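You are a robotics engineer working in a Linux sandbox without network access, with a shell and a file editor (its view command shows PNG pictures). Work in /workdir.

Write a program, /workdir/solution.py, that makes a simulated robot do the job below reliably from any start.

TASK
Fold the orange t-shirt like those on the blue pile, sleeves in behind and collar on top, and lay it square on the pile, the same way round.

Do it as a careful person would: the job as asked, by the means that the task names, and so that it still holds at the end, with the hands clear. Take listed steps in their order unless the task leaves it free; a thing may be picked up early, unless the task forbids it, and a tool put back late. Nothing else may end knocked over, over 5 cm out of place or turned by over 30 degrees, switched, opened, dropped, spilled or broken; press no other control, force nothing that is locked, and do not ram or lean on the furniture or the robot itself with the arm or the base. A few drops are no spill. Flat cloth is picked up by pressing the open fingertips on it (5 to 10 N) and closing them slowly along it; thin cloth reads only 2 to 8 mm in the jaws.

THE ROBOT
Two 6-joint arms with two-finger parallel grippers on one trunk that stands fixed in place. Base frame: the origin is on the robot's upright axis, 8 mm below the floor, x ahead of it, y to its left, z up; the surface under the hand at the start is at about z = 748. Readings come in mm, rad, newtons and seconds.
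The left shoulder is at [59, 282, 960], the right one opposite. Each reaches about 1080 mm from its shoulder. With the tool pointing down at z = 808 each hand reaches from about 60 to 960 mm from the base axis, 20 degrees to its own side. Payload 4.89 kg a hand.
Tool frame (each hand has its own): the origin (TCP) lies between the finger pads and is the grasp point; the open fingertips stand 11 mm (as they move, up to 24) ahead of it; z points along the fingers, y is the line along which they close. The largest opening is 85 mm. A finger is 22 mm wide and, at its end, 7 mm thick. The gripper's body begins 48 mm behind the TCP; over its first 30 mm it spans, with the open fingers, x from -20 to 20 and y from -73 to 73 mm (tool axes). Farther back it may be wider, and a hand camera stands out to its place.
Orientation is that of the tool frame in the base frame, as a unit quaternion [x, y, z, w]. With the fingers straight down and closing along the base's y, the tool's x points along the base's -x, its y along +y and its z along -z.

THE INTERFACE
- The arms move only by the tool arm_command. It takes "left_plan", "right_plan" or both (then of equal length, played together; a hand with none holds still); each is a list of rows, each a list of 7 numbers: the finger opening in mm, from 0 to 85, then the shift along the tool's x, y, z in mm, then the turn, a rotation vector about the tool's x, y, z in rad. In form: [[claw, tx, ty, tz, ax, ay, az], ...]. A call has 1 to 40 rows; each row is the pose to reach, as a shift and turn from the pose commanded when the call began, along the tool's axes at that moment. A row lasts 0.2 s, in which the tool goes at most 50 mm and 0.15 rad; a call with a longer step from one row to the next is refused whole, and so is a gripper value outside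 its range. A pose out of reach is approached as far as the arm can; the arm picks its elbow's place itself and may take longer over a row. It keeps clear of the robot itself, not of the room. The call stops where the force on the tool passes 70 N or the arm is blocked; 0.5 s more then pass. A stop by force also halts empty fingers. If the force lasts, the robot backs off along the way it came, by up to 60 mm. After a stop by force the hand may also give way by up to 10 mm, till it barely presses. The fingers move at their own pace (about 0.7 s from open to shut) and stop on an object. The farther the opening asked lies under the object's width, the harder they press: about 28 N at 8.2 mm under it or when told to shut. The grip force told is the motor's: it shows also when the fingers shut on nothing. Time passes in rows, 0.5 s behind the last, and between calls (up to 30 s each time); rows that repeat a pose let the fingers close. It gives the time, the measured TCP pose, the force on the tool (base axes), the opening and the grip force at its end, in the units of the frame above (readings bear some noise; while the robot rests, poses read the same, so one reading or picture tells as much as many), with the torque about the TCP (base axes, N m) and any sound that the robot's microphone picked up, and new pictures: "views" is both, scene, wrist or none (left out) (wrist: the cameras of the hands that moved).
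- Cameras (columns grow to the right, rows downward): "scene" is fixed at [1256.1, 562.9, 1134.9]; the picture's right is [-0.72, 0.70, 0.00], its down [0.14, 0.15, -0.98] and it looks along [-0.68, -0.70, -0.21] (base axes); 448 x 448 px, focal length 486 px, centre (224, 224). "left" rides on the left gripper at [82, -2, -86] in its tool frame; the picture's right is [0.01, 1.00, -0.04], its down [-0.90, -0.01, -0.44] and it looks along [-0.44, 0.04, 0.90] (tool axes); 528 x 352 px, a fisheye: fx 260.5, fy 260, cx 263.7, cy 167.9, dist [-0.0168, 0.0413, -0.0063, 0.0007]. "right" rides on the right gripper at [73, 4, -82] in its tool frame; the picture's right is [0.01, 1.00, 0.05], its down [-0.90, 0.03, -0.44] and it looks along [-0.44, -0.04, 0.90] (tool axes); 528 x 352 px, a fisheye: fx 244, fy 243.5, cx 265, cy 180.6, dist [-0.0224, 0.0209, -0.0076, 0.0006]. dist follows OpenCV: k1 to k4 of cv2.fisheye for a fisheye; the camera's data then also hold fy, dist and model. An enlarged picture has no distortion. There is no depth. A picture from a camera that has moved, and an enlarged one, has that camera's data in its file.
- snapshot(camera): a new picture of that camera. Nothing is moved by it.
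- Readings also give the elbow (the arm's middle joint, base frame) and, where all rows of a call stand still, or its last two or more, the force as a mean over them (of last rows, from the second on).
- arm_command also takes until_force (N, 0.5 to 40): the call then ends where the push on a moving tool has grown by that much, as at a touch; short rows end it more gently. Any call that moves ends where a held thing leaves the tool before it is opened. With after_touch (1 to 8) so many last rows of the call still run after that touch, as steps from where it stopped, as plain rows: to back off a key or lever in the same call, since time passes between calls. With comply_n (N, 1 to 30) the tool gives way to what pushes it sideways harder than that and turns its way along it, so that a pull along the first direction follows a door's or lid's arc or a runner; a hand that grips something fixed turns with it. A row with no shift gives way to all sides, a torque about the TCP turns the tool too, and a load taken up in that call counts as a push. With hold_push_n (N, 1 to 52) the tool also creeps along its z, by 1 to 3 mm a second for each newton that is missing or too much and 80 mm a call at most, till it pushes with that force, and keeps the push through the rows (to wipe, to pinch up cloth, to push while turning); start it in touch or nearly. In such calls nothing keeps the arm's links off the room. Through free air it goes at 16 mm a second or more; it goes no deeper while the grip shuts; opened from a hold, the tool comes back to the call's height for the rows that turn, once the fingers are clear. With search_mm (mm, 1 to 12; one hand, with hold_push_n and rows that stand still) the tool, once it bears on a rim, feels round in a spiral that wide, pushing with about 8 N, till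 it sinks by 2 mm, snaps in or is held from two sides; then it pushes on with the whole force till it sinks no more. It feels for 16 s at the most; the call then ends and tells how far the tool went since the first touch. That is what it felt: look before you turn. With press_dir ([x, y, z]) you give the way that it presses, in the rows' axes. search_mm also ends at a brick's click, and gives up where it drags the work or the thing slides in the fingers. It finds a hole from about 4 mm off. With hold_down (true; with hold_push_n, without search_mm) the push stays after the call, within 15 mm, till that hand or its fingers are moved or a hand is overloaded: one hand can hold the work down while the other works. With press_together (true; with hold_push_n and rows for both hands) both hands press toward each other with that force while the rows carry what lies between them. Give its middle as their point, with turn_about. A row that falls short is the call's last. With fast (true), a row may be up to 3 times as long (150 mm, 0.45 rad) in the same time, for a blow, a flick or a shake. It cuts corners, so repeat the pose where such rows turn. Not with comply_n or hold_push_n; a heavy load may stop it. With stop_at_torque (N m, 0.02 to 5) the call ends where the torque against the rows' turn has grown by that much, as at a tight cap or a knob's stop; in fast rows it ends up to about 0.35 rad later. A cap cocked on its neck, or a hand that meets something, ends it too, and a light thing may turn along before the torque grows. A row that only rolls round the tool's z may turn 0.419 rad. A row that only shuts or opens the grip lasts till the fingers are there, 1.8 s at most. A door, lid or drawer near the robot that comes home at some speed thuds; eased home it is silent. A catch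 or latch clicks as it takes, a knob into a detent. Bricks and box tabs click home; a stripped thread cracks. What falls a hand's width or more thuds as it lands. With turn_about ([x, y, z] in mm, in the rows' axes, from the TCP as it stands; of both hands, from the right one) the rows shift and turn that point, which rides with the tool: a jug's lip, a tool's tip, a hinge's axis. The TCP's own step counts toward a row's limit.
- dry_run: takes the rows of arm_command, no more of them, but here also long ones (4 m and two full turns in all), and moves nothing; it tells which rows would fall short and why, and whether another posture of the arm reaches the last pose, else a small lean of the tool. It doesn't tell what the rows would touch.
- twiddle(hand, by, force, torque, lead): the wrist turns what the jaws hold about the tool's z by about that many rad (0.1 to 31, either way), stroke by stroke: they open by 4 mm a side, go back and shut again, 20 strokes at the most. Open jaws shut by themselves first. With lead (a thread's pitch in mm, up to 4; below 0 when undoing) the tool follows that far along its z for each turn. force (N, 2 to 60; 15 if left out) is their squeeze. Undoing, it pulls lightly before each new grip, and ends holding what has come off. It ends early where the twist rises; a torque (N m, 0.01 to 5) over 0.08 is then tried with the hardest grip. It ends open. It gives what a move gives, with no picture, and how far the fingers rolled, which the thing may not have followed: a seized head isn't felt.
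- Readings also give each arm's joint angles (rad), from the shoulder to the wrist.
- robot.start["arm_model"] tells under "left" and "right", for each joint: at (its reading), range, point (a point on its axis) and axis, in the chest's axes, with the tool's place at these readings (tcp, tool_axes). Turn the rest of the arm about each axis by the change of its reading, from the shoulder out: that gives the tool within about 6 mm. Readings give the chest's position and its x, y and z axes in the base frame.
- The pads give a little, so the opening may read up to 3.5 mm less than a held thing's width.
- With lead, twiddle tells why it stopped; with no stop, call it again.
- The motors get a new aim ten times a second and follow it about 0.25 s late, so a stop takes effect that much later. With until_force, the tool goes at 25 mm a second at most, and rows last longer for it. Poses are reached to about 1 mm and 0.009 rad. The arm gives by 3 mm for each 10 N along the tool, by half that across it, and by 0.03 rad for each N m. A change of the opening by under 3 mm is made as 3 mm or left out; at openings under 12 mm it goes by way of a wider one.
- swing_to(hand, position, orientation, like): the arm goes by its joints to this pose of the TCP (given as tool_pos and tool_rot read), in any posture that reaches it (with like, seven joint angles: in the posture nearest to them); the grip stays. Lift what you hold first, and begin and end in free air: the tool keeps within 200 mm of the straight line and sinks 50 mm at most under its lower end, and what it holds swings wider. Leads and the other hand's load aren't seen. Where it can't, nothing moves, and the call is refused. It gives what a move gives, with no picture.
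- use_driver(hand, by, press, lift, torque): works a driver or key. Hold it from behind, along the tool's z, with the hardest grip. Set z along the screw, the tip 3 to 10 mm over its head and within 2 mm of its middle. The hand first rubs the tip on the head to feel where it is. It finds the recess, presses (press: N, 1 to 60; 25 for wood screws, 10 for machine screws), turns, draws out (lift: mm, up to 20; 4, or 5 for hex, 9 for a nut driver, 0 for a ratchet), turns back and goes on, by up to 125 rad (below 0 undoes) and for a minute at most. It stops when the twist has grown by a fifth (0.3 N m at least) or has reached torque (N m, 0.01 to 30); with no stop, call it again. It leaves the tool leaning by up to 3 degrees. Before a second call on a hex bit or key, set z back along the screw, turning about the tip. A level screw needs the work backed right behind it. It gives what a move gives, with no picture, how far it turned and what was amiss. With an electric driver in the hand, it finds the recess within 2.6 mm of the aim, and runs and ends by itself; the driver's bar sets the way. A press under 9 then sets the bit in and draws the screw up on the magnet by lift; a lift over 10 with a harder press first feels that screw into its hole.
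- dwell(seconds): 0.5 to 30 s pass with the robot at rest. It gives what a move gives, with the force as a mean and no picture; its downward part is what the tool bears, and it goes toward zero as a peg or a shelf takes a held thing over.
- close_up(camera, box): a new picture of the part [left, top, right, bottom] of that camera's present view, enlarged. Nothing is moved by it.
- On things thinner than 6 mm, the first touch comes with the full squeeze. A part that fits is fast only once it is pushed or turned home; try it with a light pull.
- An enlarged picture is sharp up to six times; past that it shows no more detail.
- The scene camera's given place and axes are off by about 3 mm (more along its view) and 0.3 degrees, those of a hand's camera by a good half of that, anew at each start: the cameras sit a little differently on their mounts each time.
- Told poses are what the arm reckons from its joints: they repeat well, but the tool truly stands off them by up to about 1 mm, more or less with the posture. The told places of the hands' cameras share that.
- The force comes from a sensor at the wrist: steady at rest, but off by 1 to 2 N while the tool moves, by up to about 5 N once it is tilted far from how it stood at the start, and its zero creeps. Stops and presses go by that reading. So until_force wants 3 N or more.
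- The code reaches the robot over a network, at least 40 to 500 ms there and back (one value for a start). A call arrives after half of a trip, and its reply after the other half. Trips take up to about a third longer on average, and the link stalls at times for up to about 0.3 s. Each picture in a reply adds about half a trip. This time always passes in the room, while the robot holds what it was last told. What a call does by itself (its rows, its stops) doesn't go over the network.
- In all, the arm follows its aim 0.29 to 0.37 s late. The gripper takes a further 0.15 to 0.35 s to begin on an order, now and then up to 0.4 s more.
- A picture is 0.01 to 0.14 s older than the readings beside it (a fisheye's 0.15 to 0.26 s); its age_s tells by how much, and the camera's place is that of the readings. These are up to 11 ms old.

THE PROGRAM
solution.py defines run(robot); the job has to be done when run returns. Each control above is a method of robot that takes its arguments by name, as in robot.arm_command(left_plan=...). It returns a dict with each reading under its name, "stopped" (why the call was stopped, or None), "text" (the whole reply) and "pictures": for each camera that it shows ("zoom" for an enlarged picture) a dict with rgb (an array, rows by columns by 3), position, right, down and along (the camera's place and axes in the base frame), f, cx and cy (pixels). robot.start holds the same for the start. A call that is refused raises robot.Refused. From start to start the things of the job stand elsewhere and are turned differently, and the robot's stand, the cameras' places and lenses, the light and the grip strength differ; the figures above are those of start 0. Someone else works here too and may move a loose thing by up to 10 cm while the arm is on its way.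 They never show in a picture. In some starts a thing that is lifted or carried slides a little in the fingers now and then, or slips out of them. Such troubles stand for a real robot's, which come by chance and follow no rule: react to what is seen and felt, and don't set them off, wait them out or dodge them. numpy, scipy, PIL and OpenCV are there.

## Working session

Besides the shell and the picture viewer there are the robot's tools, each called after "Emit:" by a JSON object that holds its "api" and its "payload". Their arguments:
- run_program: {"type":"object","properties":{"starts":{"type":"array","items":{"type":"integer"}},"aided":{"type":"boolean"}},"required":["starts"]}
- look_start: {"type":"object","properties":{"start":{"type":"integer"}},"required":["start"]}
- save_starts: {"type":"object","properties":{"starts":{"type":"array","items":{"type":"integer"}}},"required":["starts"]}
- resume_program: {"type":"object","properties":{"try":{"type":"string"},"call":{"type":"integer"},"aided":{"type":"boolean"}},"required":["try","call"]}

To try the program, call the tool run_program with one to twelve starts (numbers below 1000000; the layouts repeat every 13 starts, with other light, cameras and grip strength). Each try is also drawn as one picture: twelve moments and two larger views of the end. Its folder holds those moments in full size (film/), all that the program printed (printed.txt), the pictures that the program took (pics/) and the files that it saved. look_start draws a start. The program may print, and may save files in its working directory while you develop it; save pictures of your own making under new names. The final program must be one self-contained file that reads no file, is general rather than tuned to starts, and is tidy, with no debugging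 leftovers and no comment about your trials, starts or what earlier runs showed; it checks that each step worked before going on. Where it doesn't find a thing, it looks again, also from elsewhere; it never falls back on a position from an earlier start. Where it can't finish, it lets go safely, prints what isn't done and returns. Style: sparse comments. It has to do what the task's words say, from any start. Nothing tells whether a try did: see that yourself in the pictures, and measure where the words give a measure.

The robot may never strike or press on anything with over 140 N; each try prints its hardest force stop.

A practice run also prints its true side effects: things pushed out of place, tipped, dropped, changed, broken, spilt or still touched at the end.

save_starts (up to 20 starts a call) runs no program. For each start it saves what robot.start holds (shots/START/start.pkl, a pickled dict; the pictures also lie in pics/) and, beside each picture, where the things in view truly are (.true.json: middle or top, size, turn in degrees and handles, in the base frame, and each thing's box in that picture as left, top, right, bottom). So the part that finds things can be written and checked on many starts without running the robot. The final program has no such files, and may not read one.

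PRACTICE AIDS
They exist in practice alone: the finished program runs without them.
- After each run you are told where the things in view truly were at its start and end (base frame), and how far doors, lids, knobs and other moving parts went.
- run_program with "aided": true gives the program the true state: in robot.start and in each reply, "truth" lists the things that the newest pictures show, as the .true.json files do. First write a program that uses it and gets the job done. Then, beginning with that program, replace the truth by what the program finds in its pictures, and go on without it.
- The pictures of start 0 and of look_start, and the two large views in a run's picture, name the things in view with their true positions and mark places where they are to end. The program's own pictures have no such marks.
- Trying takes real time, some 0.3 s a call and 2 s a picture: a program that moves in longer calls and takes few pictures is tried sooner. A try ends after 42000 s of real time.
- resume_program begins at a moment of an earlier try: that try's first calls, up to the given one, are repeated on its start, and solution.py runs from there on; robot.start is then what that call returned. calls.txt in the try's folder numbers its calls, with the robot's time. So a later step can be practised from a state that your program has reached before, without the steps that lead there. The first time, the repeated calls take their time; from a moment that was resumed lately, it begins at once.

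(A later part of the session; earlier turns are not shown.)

View /workdir/pics/m.png

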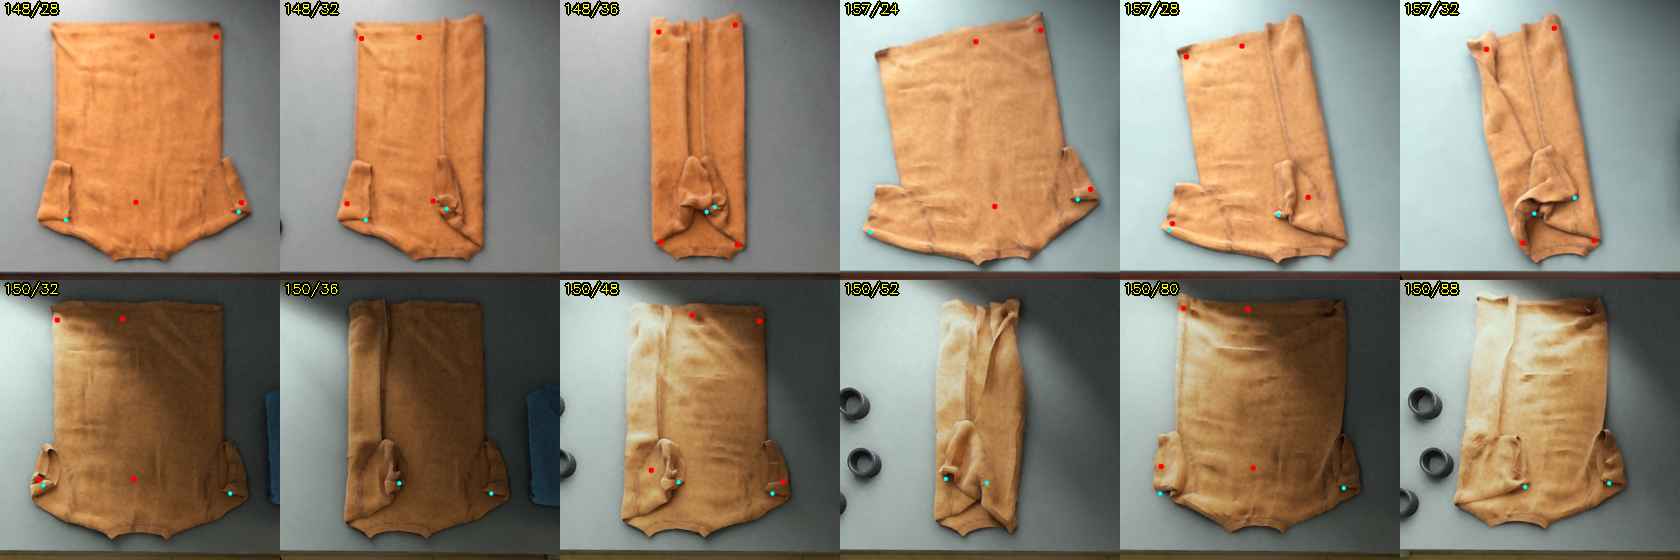

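```bash
cd /workdir; ls; wc -l src/*; cat src/h_job.py
```

```text
dev
fin.sh
lg.sh
mk.sh
mv.sh
pics
runs
shots
solution.py
sp.sh
src
src_036
src_037
src_041
st.sh
start0
   66 src/a_geo.py
   51 src/b_kin.py
  220 src/c_arms.py
  190 src/d_see.py
  181 src/e_shirt.py
  179 src/f_eyes.py
  371 src/g_cloth.py
  291 src/h_job.py
 1549 total


# ---------------------------------------------------------------- the job

STATIONS = np.array([-360.0, -285.0, -210.0, -140.0, -90.0])  # places along the shirt, from its collar


class Job:
    """Each step begins with a fresh look. The shirt is folded face down, with its collar toward the robot."""

    def __init__(self, robot):
        self.bench = Bench()
        self.arms = Arms(robot, self.bench)
        self.eyes = Eyes(robot, self.arms, self.bench)
        self.hands = Hands(self.arms, self.bench)
        self.step, self.sides, self.half = self.survey, [], None
        self.heap_turned, self.flaws = False, {}
        self.shakes = self.strokes = self.lifts = self.fresh_starts = 0

    def survey(self):
        self.eyes.find_bench()
        self.half = self.bench.pile.size[1] / 2 - 1
        self.step = self.spread

    def look(self, height=5.0):
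        sight = self.eyes.look(height)
        if np.mean(self.bench.pile.inside(sight.cloth) > 0) > 0.08:
            self.step = self.inspect
            raise Setback("the shirt has come to lie on the pile")
        return sight

    def spread(self):
        sight = self.look()
        frame = sight.fit(PATTERN)
        known = sight.match(frame) > 0.3
        collar = known and sight.match(frame, SHOULDERS) > 0.55
        hem = (known and sight.match(frame, HEM) > 0.5) or (collar and abs(frame.angle) < 0.8 and sight.cut.sum() > 30)
        face_up = collar and sight.neckline(frame) > 0.21
        cover = np.sort(sight.inside(frame.place(TRUNK)))
        flat = collar and sight.match(frame) > 0.55 and cover[0] > -25 and cover[1] > max(6 - 2 * self.shakes, -12)
        pleats = 2 * BODY - sum(sight.edges(frame, STATIONS[:3]).values())
        askew = wrap(np.pi - frame.angle)
        mark(f"m={sight.match(frame):.2f} h={sight.match(frame, HEM):.2f} s={sight.match(frame, SHOULDERS):.2f} n={sight.neckline(frame):.2f} t={sight.inside(frame.place(TRUNK)).min():.0f}\n", (frame.place(PATTERN), (0, 255, 0), 1))
        if face_up and abs(frame.angle) > 0.8:
            self.hands.swivel(sight, -frame.angle)
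        elif collar and not face_up and abs(askew) < 0.5 and self.smooth(sight, frame, pleats):
            return
        elif flat and not face_up and abs(askew) < 0.5:
            self.sides = []
            self.fold_side(sight, sight.spine(self.half, []))
        elif flat and not face_up and abs(askew) < 1.5:
            self.hands.swivel(sight, askew)
        elif hem and abs(frame.angle) < 1.9:
            self.shake_out(sight, frame, [(-LENGTH, BODY), (-LENGTH, -BODY)], 1)
        elif collar and abs(askew) < 1.5:
            self.shake_out(sight, frame, [(-42, 125), (-42, -125)], -1)
        else:
            self.open_heap(sight)

    def smooth(self, sight, frame, pleats):
        """Strokes the shirt apart if lengthwise pleats take that much from its width at the stations."""
        if self.strokes < 2 and np.median(pleats) > 11 and pleats.max() < 90:
            for a in (*STATIONS[np.argsort(-pleats)], *STATIONS[3:]):
                spots = [(a, side * (min(edge[0], BODY + 30) - 45)) for side, edge in sight.edges(frame, [a]).items()]
                legs = self.hands.plan_stretch(frame.place(spots), pleats.max() + 16)
                if legs:
                    mark("smooth", (frame.place(spots), (255, 0, 0), 5))
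                    self.strokes += 1
                    self.hands.slide(legs)
                    return True
        return False

    def open_heap(self, sight):
        arms, hands, tips = self.arms, self.hands, sight.tips()
        frame = Frame(sight.middle, 0.0)
        if norm(tips[0] - tips[1]) < 330 and not self.heap_turned:
            after = Frame(np.array([140.0, self.bench.lane]), wrap(np.pi / 2 - bearing(tips[0] - tips[1])))
            legs = arms.easiest([way for h in HANDS for way in hands.plan_slide({h: sight.middle}, frame, after, 85.0)])
            self.heap_turned = True
            if legs:
                return hands.slide(legs, 50.0)
        self.shake_out(sight, frame, frame.own(tips), 0)

    def shake_out(self, sight, frame, points, inward):
        """Hangs the shirt up by two points of the frame and lays it out again.

        Inward is 1 at the hem, -1 at the shoulders and 0 where the points are just the ends of a bundle.
        """
        hands = self.hands
        points = np.array(points, float)
        grips = frame.own(np.array([sight.snap(p, INSET) for p in frame.place(points)]))
        mark(f"hold {inward}", (frame.place(grips), (255, 0, 0), 5))

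        def from_edge(f):
            """How far the points lie from the bench's edge or, less a finger's room, from the things on it."""
            room = self.bench.grid.sample(self.bench.room, f.place(points))
            return min(f.place(points)[:, 0].min(), room.min() - 15)

        def spots(f):
            pair = f.place(grips)
            return dict(zip(HANDS, pair[np.argsort(-self.bench.world(xyz(pair, 0.0))[:, 1] - pair[:, 1])]))

        def spare(f):
            return min(self.arms.spare(h, p) for h, p in spots(f).items())

        def plan(f):
            if from_edge(f) > 14 and spare(f) > 0:
                middle = f.place(frame.own(sight.middle))
                return hands.plan_hold(spots(f), {h: inward * towards(f.angle) if inward else unit(middle - p)
                                                  for h, p in spots(f).items()})

        legs = plan(frame)
        if legs is None:
            return hands.bring(sight, frame, lambda f: max(0, 50 - spare(f)) + 2 * max(0, 45 - from_edge(f)), plan)
        widest = {1: 2 * (BODY - INSET) + 6, -1: 260.0, 0: 500.0}[inward]
        hands.lay_out(hands.hold_up(legs, widest), 450.0)
        self.heap_turned, self.shakes, self.strokes = False, self.shakes + 1, 0

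    def fold_on(self):
        """Checks the side folds by the shirt's width, and makes the next fold."""
        sight = self.look(8.0)
        for sides in (self.sides, self.sides[:-1]):
            frame = sight.spine(self.half, sides)
            waist, chest = sight.edges(frame, range(-240, -401, -40)), sight.edges(frame, range(-70, -191, -30))
            misfit = waist[1] + waist[-1] - (2 * BODY - len(sides) * (BODY - self.half))
            mark(f"{misfit.round().astype(int).tolist()}{[chest[s].max() for s in sides]}\n".replace(" ", ""), (frame.place([(a, b * self.half) for a in range(0, -440, -8) for b in (-1, 0, 1)]), (0, 255, 0), 1))
            if sides and np.sort(abs(misfit))[-2] < 32 and all(chest[side].max() < self.half + 35 for side in sides):
                self.sides = sides
                return (self.fold_side if len(sides) < 2 else self.fold_half)(sight, frame)
        self.step = self.spread

    def fold_side(self, sight, frame):
        hands, moves = self.hands, {}
        for side in {1, -1} - set(self.sides):
            moves[side] = []
            for point, height, slack in (((-128, 235), 16.0 + 8 * len(self.sides), 10), ((22 - LENGTH, BODY), 11.0, -8)):
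                a, b = frame.own(sight.snap(frame.place(np.multiply(point, [1, side])), INSET))
                moves[side].append(((a, b), (a, side * (2 * self.half + slack) - b), height))

        def paths(f, side):
            return [arc(f.place(start), f.place(end), height) for start, end, height in moves[side]]

        def lack(f):
            return max(0, 30 - max(hands.reach(paths(f, side)) for side in moves)) + 0.6 * max(0, 20 - f.origin[0])

        def plan(f):
            for side in sorted(moves, key=lambda side: -hands.reach(paths(f, side))):
                legs = hands.plan_fold(paths(f, side), opening=32.0)
                if legs:
                    return side, legs

        found = plan(frame)
        if found is None:
            mark("bring")
            return hands.bring(sight, frame, lack, plan)
        mark("side", ([found[1][k][h].tip for h in HANDS for k in (2, -1)], (255, 0, 0), 5))
        self.sides.append(found[0])
        self.step = self.fold_on
        if hands.fold(found[1], 12.0, 1.7, doubled=12.0) and len(self.sides) == 2:
            hands.pat(frame, [(-55, self.half - 36, 5), (-55, 36 - self.half, 5), (-132, -22, 7), (-132, 22, 7)])

    def fold_half(self, sight, frame):
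        hands, hem = self.hands, sight.hem(frame)
        across = [side * (edge[0] - 16) for side, edge in sight.edges(frame, [-75]).items()]
        starts = np.array([(np.clip(sight.extent(frame, (-90, b), (1, 0)) - 103, -55, -28), b) for b in across])
        ends = hem + starts * [-1, 1] - [20, np.mean(across)]

        def paths(f, drag):
            return [arc(f.place(start), f.place(end), 22.0, drag) for start, end in zip(starts, ends)]

        def drags(f):
            """The pulls that bring the hem within reach, best first; the fold should stay on the bench."""
            crease = f.place(hem + [200, 0])[0]
            return sorted(np.arange(0.0, crease + 40, 15.0), key=lambda drag: max(0, 45 - hands.reach(paths(f, drag)))
                          + 0.3 * abs(crease - drag - 90))

        def lack(f):
            return max(0, 20 - hands.reach(paths(f, drags(f)[0]))) + 2 * max(0, 55 - f.place(starts)[:, 0].min())

        def plan(f):
            for drag in drags(f)[:4] if f.place(starts)[:, 0].min() > 33 else ():
                legs = hands.plan_fold(paths(f, drag), opening=46.0, dip=0.15, slack=0.3)
                if legs:
                    return legs, f._replace(origin=f.place(drag * unit((starts - ends).mean(0))))

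        def drift():
            off = self.eyes.glance(drawn.place(hem)).hem(drawn) - hem
            mark(f"drift {off.round()}"); peek(hands, "top", ("scene", "left", "right"))
            return turned(off, drawn.angle) * (abs(off) < [70, 35]).all()

        found = plan(frame)
        if found is None:
            mark("bring")
            return hands.bring(sight, frame, lack, plan)
        mark("half", (frame.place(np.vstack([starts, ends])), (255, 0, 0), 5))
        legs, drawn = found
        self.step = self.press
        if not hands.fold(legs, 28.0, 2.8, drift=drift):
            self.step = self.fold_on

    def press(self):
        """Checks the folded shirt's shape, and presses its creases."""
        sight, pile = self.look(12.0), self.bench.pile
        packet = sight.oblong(pile.angle)
        mark(f"{packet.size.round()} {packet.angle:.2f} {sight.area / packet.size.prod():.2f}")
        if packet.size[0] > LENGTH - 60:
            self.step = self.fold_on
            return
        if (packet.size > pile.size + 45).any():
            return self.start_over(sight, 0.0)
        crease = 20 - packet.size[0] / 2
        self.step = self.put_on_pile
        self.hands.pat(packet, [(crease, -48, 8), (crease, 48, 8), (20, 35, 11), (20, -35, 11)])

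    def put_on_pile(self):
        self.eyes.look_at_pile()
        hands, sight, pile = self.hands, self.look(12.0), self.bench.pile
        mark(str(sight.flaws(pile, HANGING)))
        if self.fresh_starts < 2 and not sight.cut.any() and sum(sight.flaws(pile, HANGING).values()) > 2:
            return self.start_over(sight, 0.0)
        packet = sight.oblong(pile.angle)
        frame = Frame(packet.middle, packet.angle)
        mark(f"{packet.size.round()} {frame.angle:.2f}"); peek(hands, "packet", ("scene",))
        side, along = -np.sign(pile.own(frame.origin)[1]), frame.own(sight.middle)[0] - 4
        edge = np.array([along, side * sight.edges(frame, along + np.arange(-12, 13, 6))[side].max()])

        def lack(f):
            ahead, aside = abs(pile.own(f.origin))
            return max(0, ahead - 25) + 2 * max(0, 290 - aside) + 300 * max(0, abs(wrap(f.angle - pile.angle)) - 0.1)

        def plan(f):
            return lack(f) < 40 and hands.plan_stack(f, edge, 33.0 + 10 * min(self.lifts, 1))

        legs = plan(frame)
        if not legs:
            mark("bring")
            return hands.bring(sight, frame, lack, plan, 25.0)
        self.step, self.lifts = self.press, self.lifts + 1
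        hands.stack(legs, 4.4 if self.lifts < 3 else 1.0)
        self.step = self.inspect
        length, width = pile.size / 2
        hands.pat(pile, [(along, side * (width - 48), 12), (length - 38, side * 42, 8), (length - 38, -side * 42, 8)], pile.height)

    def inspect(self):
        self.step, pile = self.press, self.bench.pile
        sight, moved = self.eyes.look_on_pile()
        final(self, sight)
        outline = pile.own(sight.outline)
        off = abs(np.array([outline.max(0), -outline.min(0)]) - pile.size / 2).max()
        self.flaws = sight.flaws(pile)
        if moved or off > 24:
            self.flaws["it is not in line with the pile"] = 20 if moved else off - 24
        mark(str(self.flaws))
        if sum(self.flaws.values()) > 4 and (self.fresh_starts < 2 or off > 60):
            return self.start_over(sight, pile.height)
        self.step = None

    def start_over(self, sight, floor):
        print("The fold is not neat enough; opening the shirt again.")
        self.hands.pick_up(sight, floor)
        self.step, self.shakes, self.lifts, self.fresh_starts = self.spread, 0, 0, self.fresh_starts + 1
        self.hands.put_down()
        if floor:
            self.eyes.look_at_pile()

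    def withdraw(self):
        arms = self.arms
        for move in (self.hands.put_down, lambda: self.hands.jaws(HANDS, 60.0),
                     lambda: arms.move({h: arms.rest(h) for h in HANDS}, tolerance=25)):
            with contextlib.suppress(Setback, arms.robot.Refused):
                move()


def run(robot):
    job, setbacks = Job(robot), 0
    for _ in range(85):
        try:
            job.hands.put_down()
            job.step()
        except (Setback, ValueError, robot.Refused) as trouble:
            print(f"Setback: {trouble}")
            setbacks += 1
        if job.step is None or setbacks > 15 or job.arms.knocks > 2:
            break
    job.withdraw()
    if job.step:
        print(f"Not done: the shirt does not lie folded on the pile; gave up at the step '{job.step.__name__}'.")
    elif job.flaws:
        print(f"Not quite done: the folded shirt lies on the pile, but {' and '.join(job.flaws)}.")
    else:
        print("Done: the folded shirt lies square on the pile.")
```

```bash
cd /workdir; cat src/g_cloth.py
```

```text
# ---------------------------------------------------------------- handling cloth

HOVER, HANG, PINCH, JAWS, INSET = 100.0, 480.0, 0.5, 26.0, 12.0
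CLIMB = ((320, 40), (200, 95), (120, 115), (70, 112), (30, 78), (8, 38), (0, 16))  # (way to go, height over the pile)
LEVEL = np.zeros(2)  # the dip of a hand that bears on both fingertips
HANGING = (-4.0, 8.0)  # how the length and width of a folded shirt change as it hangs from its side
SAG = 0.06  # by this angle a folded shirt that hangs from its side sags toward its collar


def at(spots, height, **more):
    return {**{h: Aim(xyz(p, height)) for h, p in spots.items()}, **more}


def shifted(leg, shifts, share=1.0):
    return {k: aim._replace(tip=aim.tip + share * shifts[k]) if k in shifts else aim for k, aim in leg.items()}


def raised(leg, by):
    return shifted(leg, dict.fromkeys(HANDS, UP), by)


def arc(start, end, height, drag=0.0):
    """The path of an edge that is turned over from start to end; in rising it draws the cloth back by drag."""
    t = np.pi * np.array([[0.31 if drag else 0.25], [0.38], [0.5], [0.62], [0.75], [0.88], [1.0]])
    span, back = end - start, drag * unit(start - end)
    bow = np.c_[start + back + span * (1 - np.cos(t)) / 2, np.maximum(height * t / np.pi, 0.41 * norm(span) * np.sin(t))]
    return np.vstack([xyz(start, PINCH), xyz(start + 0.04 * span + 0.3 * back, 0.15 * norm(span)), bow])


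class Hands:
    def __init__(self, arms, bench):
        self.arms, self.bench, self.hanging, self.pulls = arms, bench, False, 0

    def approaches(self, spots, inward, opening=JAWS, dip=0.12, slack=np.pi / 2, height=PINCH):
        """Ways to set open jaws on the spots, if possible so that they close across the cloth's edge."""
        arms, choices = self.arms, []
        for h, p in spots.items():
            ahead = arms.ahead(h, p)
            choices.append([])
            for square in bearing(inward[h]) + np.array([0.5, -0.5]) * np.pi:
                aims = [(Aim(xyz(p, height), ahead + wrap(square + off - ahead), opening, None, dip * inward[h]), off)
                        for off in np.linspace(-slack, slack, 9)]
                choices[-1].append(min(aims, key=lambda item: arms.cost(h, item[0]) + 2 * item[1] ** 2)[0])
        idle = {h: arms.rest(h) for h in HANDS if h not in spots}
        return [[{**{h: Aim(a.tip + HOVER * UP, a.yaw, opening) for h, a in zip(spots, aims)}, **idle},
                 {h: a._replace(tip=a.tip + 28 * UP) for h, a in zip(spots, aims)},
                 {**dict(zip(spots, aims)), "step": 7}] for aims in itertools.product(*choices)]

    def touch(self, hand):
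        """Lowers the hand till it bears on the cloth, and tells the height."""
        now = self.arms.now(hand)
        self.arms.move({**{h: self.arms.now(h) for h in HANDS}, hand: now._replace(tip=xyz(now.tip, -4.0 - now.claw / 8))},
                       step=4.0, until_force=3.5, tolerance=30)
        return self.arms.now(hand).tip[2]

    def jaws(self, hands, opening):
        self.arms.move({h: self.arms.now(h)._replace(claw=opening if h in hands else None) for h in HANDS}, tolerance=30)

    def pinch(self, legs, least=1.0):
        """Plays the approach with which the legs begin and shuts the jaws, anew if they hold too little."""
        arms, hands = self.arms, [h for h in HANDS if h in legs[1]]
        self.pulls = 0
        arms.move(*legs[:3], then=legs[3:])
        self.jaws(hands, 0.0)
        for h in hands:
            if arms.opening(h) <= least:
                still, dip = {k: arms.now(k) for k in HANDS}, legs[2][h].dip
                tip, yaw, _, lean, _ = still[h]
                tries = [[{**still, h: Aim(tip + xyz(8 * k * unit(dip), z + 1.5 * k), yaw, legs[0][h].claw + 12, lean - 0.6 * k * dip),
                           "rows": 4} for z in (20, -2.5)] for k in (1.0, 0.5, 0.0)]
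                arms.move(*next((again for again in tries if arms.plan(again)[1] < 8), tries[-1]), tolerance=20)
                self.jaws([h], 0.0)
        return all(arms.holds(h) for h in hands)

    def check(self, hands):
        for h in hands:
            if not self.arms.holds(h):
                raise Setback(f"the {h} hand holds no cloth")

    def let_go(self, wipes, opening=JAWS, steady=()):
        """Opens, and strokes the pinched edge flat along the wipes."""
        arms = self.arms
        ends, still = {h: arms.now(h).tip + xyz(wipes[h], 0.0) for h in wipes}, {h: arms.now(h) for h in steady}
        self.jaws(wipes, opening)
        arms.move({**still, **{h: Aim(p) for h, p in ends.items()}, "step": 10},
                  {**still, **{h: Aim(p + 90 * UP) for h, p in ends.items()}}, tolerance=30)

    def reach(self, tracks):
        """The reach that is to spare when each hand takes one of the two tracks."""
        return max(min(self.arms.spare(h, t).min() for h, t in zip(hands, tracks)) for hands in (HANDS, HANDS[::-1]))

    def plan_fold(self, paths, **pinch):
        """The legs that pinch where the two paths begin and follow them."""
        ways = []
        for hands in (HANDS, HANDS[::-1]):
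            tracks = dict(zip(hands, paths))
            if min(self.arms.spare(h, path).min() for h, path in tracks.items()) > 0:
                spots = {h: path[0, :2] for h, path in tracks.items()}
                carry = [{**{h: Aim(p) for h, p in zip(hands, points)}, "step": 22} for points in zip(*paths)]
                inward = {h: unit((path[-1] - path[-3])[:2]) for h, path in tracks.items()}
                ways += [down + carry[1:] for down in self.approaches(spots, inward, **pinch)]
        return self.arms.easiest(ways)

    def fold(self, legs, wipe, least, doubled=0.0, drift=lambda: np.zeros(2)):
        """Plays a planned fold, following the drift of the cloth below. False if it had to be taken back."""
        arms = self.arms
        onward = {h: unit((legs[-1][h].tip - legs[-3][h].tip)[:2]) for h in HANDS}
        if not self.pinch(legs, least):
            self.let_go({h: 0 * onward[h] for h in HANDS})
            return False
        # A second pinch, one with fingers that point outward, or one that doubles the cloth takes it farther in.
        deeper = {h: (arms.now(h).tip - legs[2][h].tip)[:2] @ onward[h] + 60 * max(0, -0.1 - arms.now(h).lean @ onward[h])
                  + doubled * np.clip(arms.opening(h) - 2.8, -0.5, 0.5) for h in HANDS}
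        arms.move(*legs[3:7], then=legs[7:])
        if not all(arms.holds(h) for h in HANDS):
            behind = [leg for leg in (legs[4], legs[3]) if all(leg[h].tip[2] < arms.now(h).tip[2] for h in HANDS)]
            arms.move(*behind, raised(legs[2], 10.0), tolerance=30)
            self.let_go({h: -wipe * onward[h] for h in HANDS})
            return False
        shift = drift()
        if shift @ onward["left"] > 5 and arms.plan([shifted(leg, dict.fromkeys(HANDS, xyz(shift, 0))) for leg in legs[7:]])[1] > 3:
            pull = xyz(-(shift @ onward["left"] + 5) * onward["left"], 0.0)
            arms.move(shifted(legs[4], dict.fromkeys(HANDS, pull)), legs[6], then=legs[7:])
            shift = drift()
        shifts = {h: xyz(shift - deeper[h] * onward[h], 0.0) for h in HANDS}
        descent = [shifted(leg, shifts, share) for share, leg in zip((0.5, 0.9, 1, 1), legs[7:])]
        if not arms.move(*descent, tolerance=30):
            arms.move(descent[-1], tolerance=30)
        self.let_go({h: wipe * onward[h] for h in HANDS})
        return True

    def plan_slide(self, spots, before, after, opening=JAWS, height=PINCH):
        """Ways to press open fingertips on the spots and slide the cloth from one frame to the other."""
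        turn = after.angle - before.angle
        frames = [Frame(before.origin + k * (after.origin - before.origin), before.angle + k * turn)
                  for k in np.linspace(0, 1, 2 + int(abs(turn) / 0.25))[1:]]
        across = {h: towards(self.arms.ahead(h, p) + (np.pi - turn) / 2) for h, p in spots.items()}
        return [down + [{**{h: Aim(xyz(f.place(before.own(p)), height), down[0][h].yaw + f.angle - before.angle, dip=LEVEL)
                            for h, p in spots.items()}, "step": 18} for f in frames]
                for down in self.approaches(spots, across, opening, dip=0.0, height=height)]

    def plan_stretch(self, spots, by):
        """The legs that press on two spots and stroke them apart."""
        ways = []
        for hands in (HANDS, HANDS[::-1]):
            pair = dict(zip(hands, spots))
            outward = {h: unit(p - pair[OTHER[h]]) for h, p in pair.items()}
            stroke = {**{h: Aim(xyz(p + by / 2 * outward[h], PINCH), dip=LEVEL) for h, p in pair.items()}, "step": 6}
            ways += [down + [stroke] for down in self.approaches(pair, {h: left_of(outward[h]) for h in HANDS}, 50.0, 0.0)]
        return self.arms.easiest(ways)

    def slide(self, legs, thickness=0.0):
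        arms = self.arms
        hands = [h for h in HANDS if h in legs[1]]
        arms.move(legs[0], raised(legs[1], thickness), then=legs[2:])
        heights = {h: self.touch(h) - 2.0 for h in hands}
        arms.move(*({**leg, **{h: leg[h]._replace(tip=xyz(leg[h].tip, heights[h])) for h in hands}} for leg in legs[2:]),
                  {h: Aim(xyz(legs[-1][h].tip, HOVER + 20)) for h in hands})

    def pat(self, frame, spots, floor=0.0):
        """Presses the cloth flat with open fingertips at the spots (along, across, height) of the frame."""
        arms = self.arms
        tips = [xyz(frame.place(spot[:2]), floor + spot[2]) for spot in spots]
        ways = [down[:1] + [{h: Aim(tip + z * UP), "step": step} for tip in tips for z, step in ((50, 45), (0, 12), (50, 30))]
                + [{h: Aim(tips[-1] + HOVER * UP)}] for h in HANDS
                for down in self.approaches({h: tips[0][:2]}, {h: left_of(towards(frame.angle))}, 45.0, 0.0, height=floor + 8)]
        legs = arms.easiest(ways)
        if legs:
            arms.move(*legs)

    def abreast(self, u, height, width, **more):
        """Both hands astride the lane; u may differ between them."""
        u, width = np.broadcast_to(u, 2), min(width, self.bench.lane_width - 100)
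        half = np.sqrt(width ** 2 - (u[0] - u[1]) ** 2) / 2
        return at({h: [u[k], self.bench.lane + SIDE[h] * half] for k, h in enumerate(HANDS)}, height, **more)

    def plan_hold(self, grips, inward):
        """The legs that pinch the two grips and hang the shirt up by them."""
        line = grips["left"] - grips["right"]
        turn = wrap(np.pi / 2 - bearing(line))
        top = self.abreast(40.0, HANG, max(norm(line) - 30, 150.0), step=36)
        return self.arms.easiest([down + [{**top, **{h: top[h]._replace(yaw=down[0][h].yaw + turn) for h in HANDS}}]
                                  for down in self.approaches(grips, inward)])

    def hold_up(self, legs, widest):
        """Lifts the shirt and draws it taut between the hands; tells how far apart they are to stay."""
        arms = self.arms
        self.pinch(legs)
        self.check(HANDS)
        self.hanging = True
        arms.move(*legs[3:])
        self.check(HANDS)
        apart = self.abreast(40.0, HANG, widest, step=3)
        slack = arms.move({**apart, **{h: apart[h]._replace(lean=arms.now(h).lean) for h in HANDS}},
                          until_force=3.5, tolerance=40)
        width = norm(arms.now("left").tip - arms.now("right").tip) - (0 if slack else 14)
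        arms.move(self.abreast(30.0, HANG, width))
        self.check(HANDS)
        return width

    def lay_out(self, width, goal):
        """Draws the hanging shirt over the bench's edge, which smooths it, till the hands are at u = goal."""
        arms, lane = self.arms, self.bench.lane
        us = np.arange(goal, 100.0, -5.0)
        far = np.array([us[np.argmax(arms.spare(h, np.c_[us, 0 * us + lane + SIDE[h] * width / 2]) > 22)] for h in HANDS])
        far = np.minimum(far, far.min() + np.clip(2 * (goal - far.min() - 140), 0, 0.4 * width))
        arms.move(self.abreast(-80.0, HANG - 60, width), self.abreast(-80.0, 100.0, width),
                  self.abreast(50.0, 40.0, width, step=30), self.abreast(far.min() - 20, 30.0, width, step=30),
                  self.abreast(far, 12.0, width, step=20))
        self.check(HANDS)
        self.hanging = False
        long = HANDS[int(arms.spare("right", [goal, lane]) > arms.spare("left", [goal, lane]))]
        rest, overhangs = goal - far.mean(), goal - far.mean() > 150
        wipe = np.array([16.0, 0.0])
        self.let_go({h: wipe for h in ([long] if overhangs else HANDS)})
        if rest > 30:
            spot = np.array([far.mean() - 45, lane])
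            idle = {} if overhangs else {OTHER[long]: arms.rest(OTHER[long])}
            ways = [[{long: Aim(xyz(spot, HOVER), arms.ahead(long, spot) + turn, 50.0), **idle},
                     {long: Aim(xyz(spot, 30.0), dip=LEVEL)}, {long: Aim(xyz(spot + [rest, 0], 0.0), dip=LEVEL), "step": 20}]
                    for turn in (0.0, -0.4, 0.4, -0.8, 0.8)]
            *down, tow = arms.easiest(ways) or ways[0]
            arms.move(*down, then=[tow], tolerance=30)
            height = self.touch(long) - 2.0
            arms.move({long: arms.now(long)._replace(tip=xyz(spot, height))}, tolerance=30)
            if overhangs:
                self.let_go({OTHER[long]: wipe}, steady=[long])
            arms.move(raised(tow, height), at({long: tow[long].tip}, HOVER), tolerance=30)

    def single_pulls(self, sight, least):
        """Pulls by one hand, which the cloth trails: the spots pressed, the cloth's frames, and the effort."""
        spread = norm(sight.cloth - sight.middle).mean() ** 2
        for spot in (sight.snap(p, 35.0) for p in sight.outline[::22]):
            for off in (0.0, -0.3, 0.3, -0.6, 0.6):
                way, angle = turned(unit(spot - sight.middle), off), 0.0
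                creasing = max(1.0, np.ptp(sight.outline @ left_of(way)) / 230) ** 2
                for length in range(25, 200, 25):
                    arm = turned(spot - sight.middle, angle)
                    angle += 25 * left_of(arm) @ way / (spread + arm @ arm)
                    after = Frame(spot + length * way, angle)
                    hand = max(HANDS, key=lambda h: self.arms.spare(h, [spot, after.origin]).min())
                    if length >= least:
                        yield [{hand: spot}], Frame(spot, 0.0), after, creasing * (0.1 * length + 15 * abs(off))

    def double_pulls(self, sight, least):
        """The same for both hands, at two places along the leading edge."""
        inner = sight.cloth[sight.inside(sight.cloth) > 30]
        for way in towards(np.arange(16) * np.pi / 8):
            across = (inner - sight.middle) @ left_of(way)
            ends = [[inner[np.argmax(inner @ way - 4 * abs(across - k * end))] for k in (0.7, 0.5, 0.3)]
                    for end in (across.max(), across.min())]
            pairs = sorted(itertools.product(*ends), key=lambda pair: -norm(pair[0] - pair[1]))
            spots = [dict(zip(hands, pair)) for pair in pairs for hands in (HANDS, HANDS[::-1]) if norm(pair[0] - pair[1]) > 150]
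            for length, bend in itertools.product(range(least, 200, 25), (0.0, -1.0, 1.0)):
                after = Frame(sight.middle + length * way, bend * length / 800)
                yield spots, Frame(sight.middle, 0.0), after, (0.1 + 0.05 * abs(bend)) * length

    def bring(self, sight, frame, lack, works, thickness=0.0):
        """Pulls the shirt over free bench to where its frame lacks least and, if possible, the next step works."""
        arms, bench, rim, options = self.arms, self.bench, sight.outline[::8], []
        room = min(8.0, bench.grid.sample(bench.room, rim).min())
        least, self.pulls = 25 * (1 + self.pulls % 3), self.pulls + 1
        for choices, before, after, effort in itertools.chain(self.single_pulls(sight, least), self.double_pulls(sight, least)):
            def carried(p):
                return after.place(before.own(p))

            moved = carried(rim)
            if bench.grid.sample(bench.room, moved).min() < room or moved[:, 0].min() < -20 or moved[:, 0].max() > 570:
                continue
            choices = [spots for spots in choices if all(min(p[0], carried(p)[0]) > 25 and arms.spare(h, [p, carried(p)]).min() > 20
                                                         for h, p in spots.items())]
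            if choices:
                goal = Frame(carried(frame.origin), frame.angle + after.angle)
                options.append((lack(goal) + effort, goal, choices[:4], before, after))
        options = sorted(options, key=lambda option: option[0])[:30]
        for _, _, choices, before, after in itertools.chain((option for option in options if works(option[1])), options):
            for spots in choices:
                legs = arms.easiest(self.plan_slide(spots, before, after, 50.0))
                if legs:
                    return self.slide(legs, thickness)
        raise Setback("the shirt cannot be pulled into reach")

    def swivel(self, sight, angle):
        """Turns the spread shirt on the bench under both hands, as much of the angle as one stroke allows."""
        before = Frame(sight.middle, 0.0)
        rim = [sight.snap(sight.middle + 150 * towards(a), 45.0) for a in np.arange(12) * np.pi / 6]
        for most in (1.1, 0.8, 0.5):
            after = Frame(np.array([235.0, self.bench.lane]), np.clip(angle, -most, most))
            pairs = [(rim[k], rim[(k + n) % 12]) for k in range(12) for n in (4, 6, 8)]
            pairs = [dict(zip(HANDS, pair)) for pair in sorted(pairs, key=lambda pair: -norm(pair[0] - pair[1]))]
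            for spots in pairs:
                if all(self.arms.spare(h, [p, after.place(before.own(p))]).min() > 25 for h, p in spots.items()):
                    legs = self.arms.easiest(self.plan_slide(spots, before, after))
                    if legs:
                        return self.slide(legs)
        raise Setback("the shirt cannot be turned")

    def plan_stack(self, packet, edge, bite):
        """The legs that draw the folded shirt up on the pile by that place of its edge: steeply, so as not to push the pile."""
        pile, side = self.bench.pile, np.sign(edge[1])
        spot, goal = packet.place(edge - [0, side * (bite / 2 - 4)]), pile.place(edge - [0, side * (bite - 12)])
        angle = pile.angle + SAG * side
        inward, back = (-side * left_of(towards(a)) for a in (packet.angle, angle))
        ways = []
        for h in HANDS:
            downs = self.approaches({h: spot}, {h: inward}, bite + 8, 0.27, 0.0)
            for (hover, *down), pitch, roll in itertools.product(downs, np.arange(-0.15, 0.7, 0.15), (-0.2, 0, 0.25, 0.45)):
                down = [{**leg, h: leg[h]._replace(lean=pitch * towards(packet.angle) + leg[h].dip)} for leg in down]
                climb = [Aim(xyz(goal + d * back, pile.height + z), hover[h].yaw + wrap(angle - packet.angle),
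                             lean=pitch * towards(angle) - roll * (1 - d / CLIMB[0][0]) * back)
                         for d, z in CLIMB if d < (spot - goal) @ back]
                ways.append([hover, *down, *({h: aim, "step": 16} for aim in climb)])
        return self.arms.easiest(ways)

    def sweep(self, hand, inward):
        """Shuts the jaws while the inner finger stays in its place, so that it pins the layers and does not drag them."""
        still = {h: self.arms.now(h) for h in HANDS}
        start = still[hand]
        way, claws = xyz((start.claw / 2 - 4) * inward, 0.0), [*np.linspace(start.claw, 14, 4)[1:], 0.0, 0.0]
        self.arms.move(*({**still, hand: start._replace(tip=start.tip + share * way, claw=claw)}
                         for share, claw in zip(np.linspace(0.04, 1, 5), claws)), tolerance=30)
        self.jaws([hand], 0.0)

    def stack(self, legs, least):
        arms, hand = self.arms, next(h for h in HANDS if h in legs[1])
        arms.move(*legs[:3], then=legs[3:])
        self.sweep(hand, unit(legs[2][hand].dip))
        if arms.opening(hand) < least:
            self.let_go({hand: -12 * unit(legs[2][hand].dip)}, 40.0)
            raise Setback("the pinch has missed some of the layers")
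        arms.move(*legs[3:-5], then=legs[-5:], tolerance=20)
        self.check([hand])
        arms.move(*legs[-5:], tolerance=20)
        self.check([hand])
        self.let_go({hand: 12 * unit((legs[-1][hand].tip - legs[-3][hand].tip)[:2])}, 40.0)

    def pick_up(self, sight, floor):
        """Pinches the shirt at a far corner, so that it falls open when it is lifted."""
        arms, inner = self.arms, sight.cloth[sight.inside(sight.cloth) > 26]
        hand = max(HANDS, key=lambda h: arms.spare(h, sight.middle))
        spot = inner[np.argmax(inner @ [1, 0.6 * SIDE[OTHER[hand]]] + 3 * np.minimum(arms.spare(hand, inner) - 40, 0))]
        legs = arms.easiest(self.approaches({hand: spot}, {hand: towards(np.pi)}, 40.0, 0.0, height=floor + 25))
        if legs is None:
            raise Setback("the shirt is out of reach")
        arms.move(*legs[:2], then=legs[2:])
        height = self.touch(hand) - 2.0
        arms.move({hand: arms.now(hand)._replace(tip=xyz(spot, height))}, tolerance=30)
        self.jaws([hand], 0.0)
        self.check([hand])
        self.hanging = True

    def put_down(self):
        """Lays what the hands still hold along the front of the bench, and lets go."""
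        arms, lane = self.arms, self.bench.lane
        tips = {h: arms.now(h).tip for h in HANDS}
        holding = [h for h in HANDS if self.hanging and arms.holds(h)]
        if len(holding) == 1:
            h, = holding
            arms.move({k: Aim(xyz(tips[k], max(tips[k][2], 330.0))) for k in HANDS}, tolerance=40)
            arms.move({**at({h: [130, lane]}, 560.0), OTHER[h]: arms.rest(OTHER[h])},
                      *(at({h: [130, lane + SIDE[h] * v]}, z, step=30) for v, z in ((-190, 540), (160, 90), (185, 15))),
                      tolerance=40)
        elif holding:
            width = norm(tips["left"] - tips["right"])
            arms.move(self.abreast(40.0, HANG, width), self.abreast(150.0, 20.0, width), tolerance=40)
        self.hanging = False
        low = [h for h in HANDS if arms.claw[h] == 0 or arms.now(h).tip[2] < 60]
        if low:
            self.let_go({h: np.zeros(2) for h in low}, 40.0)
```

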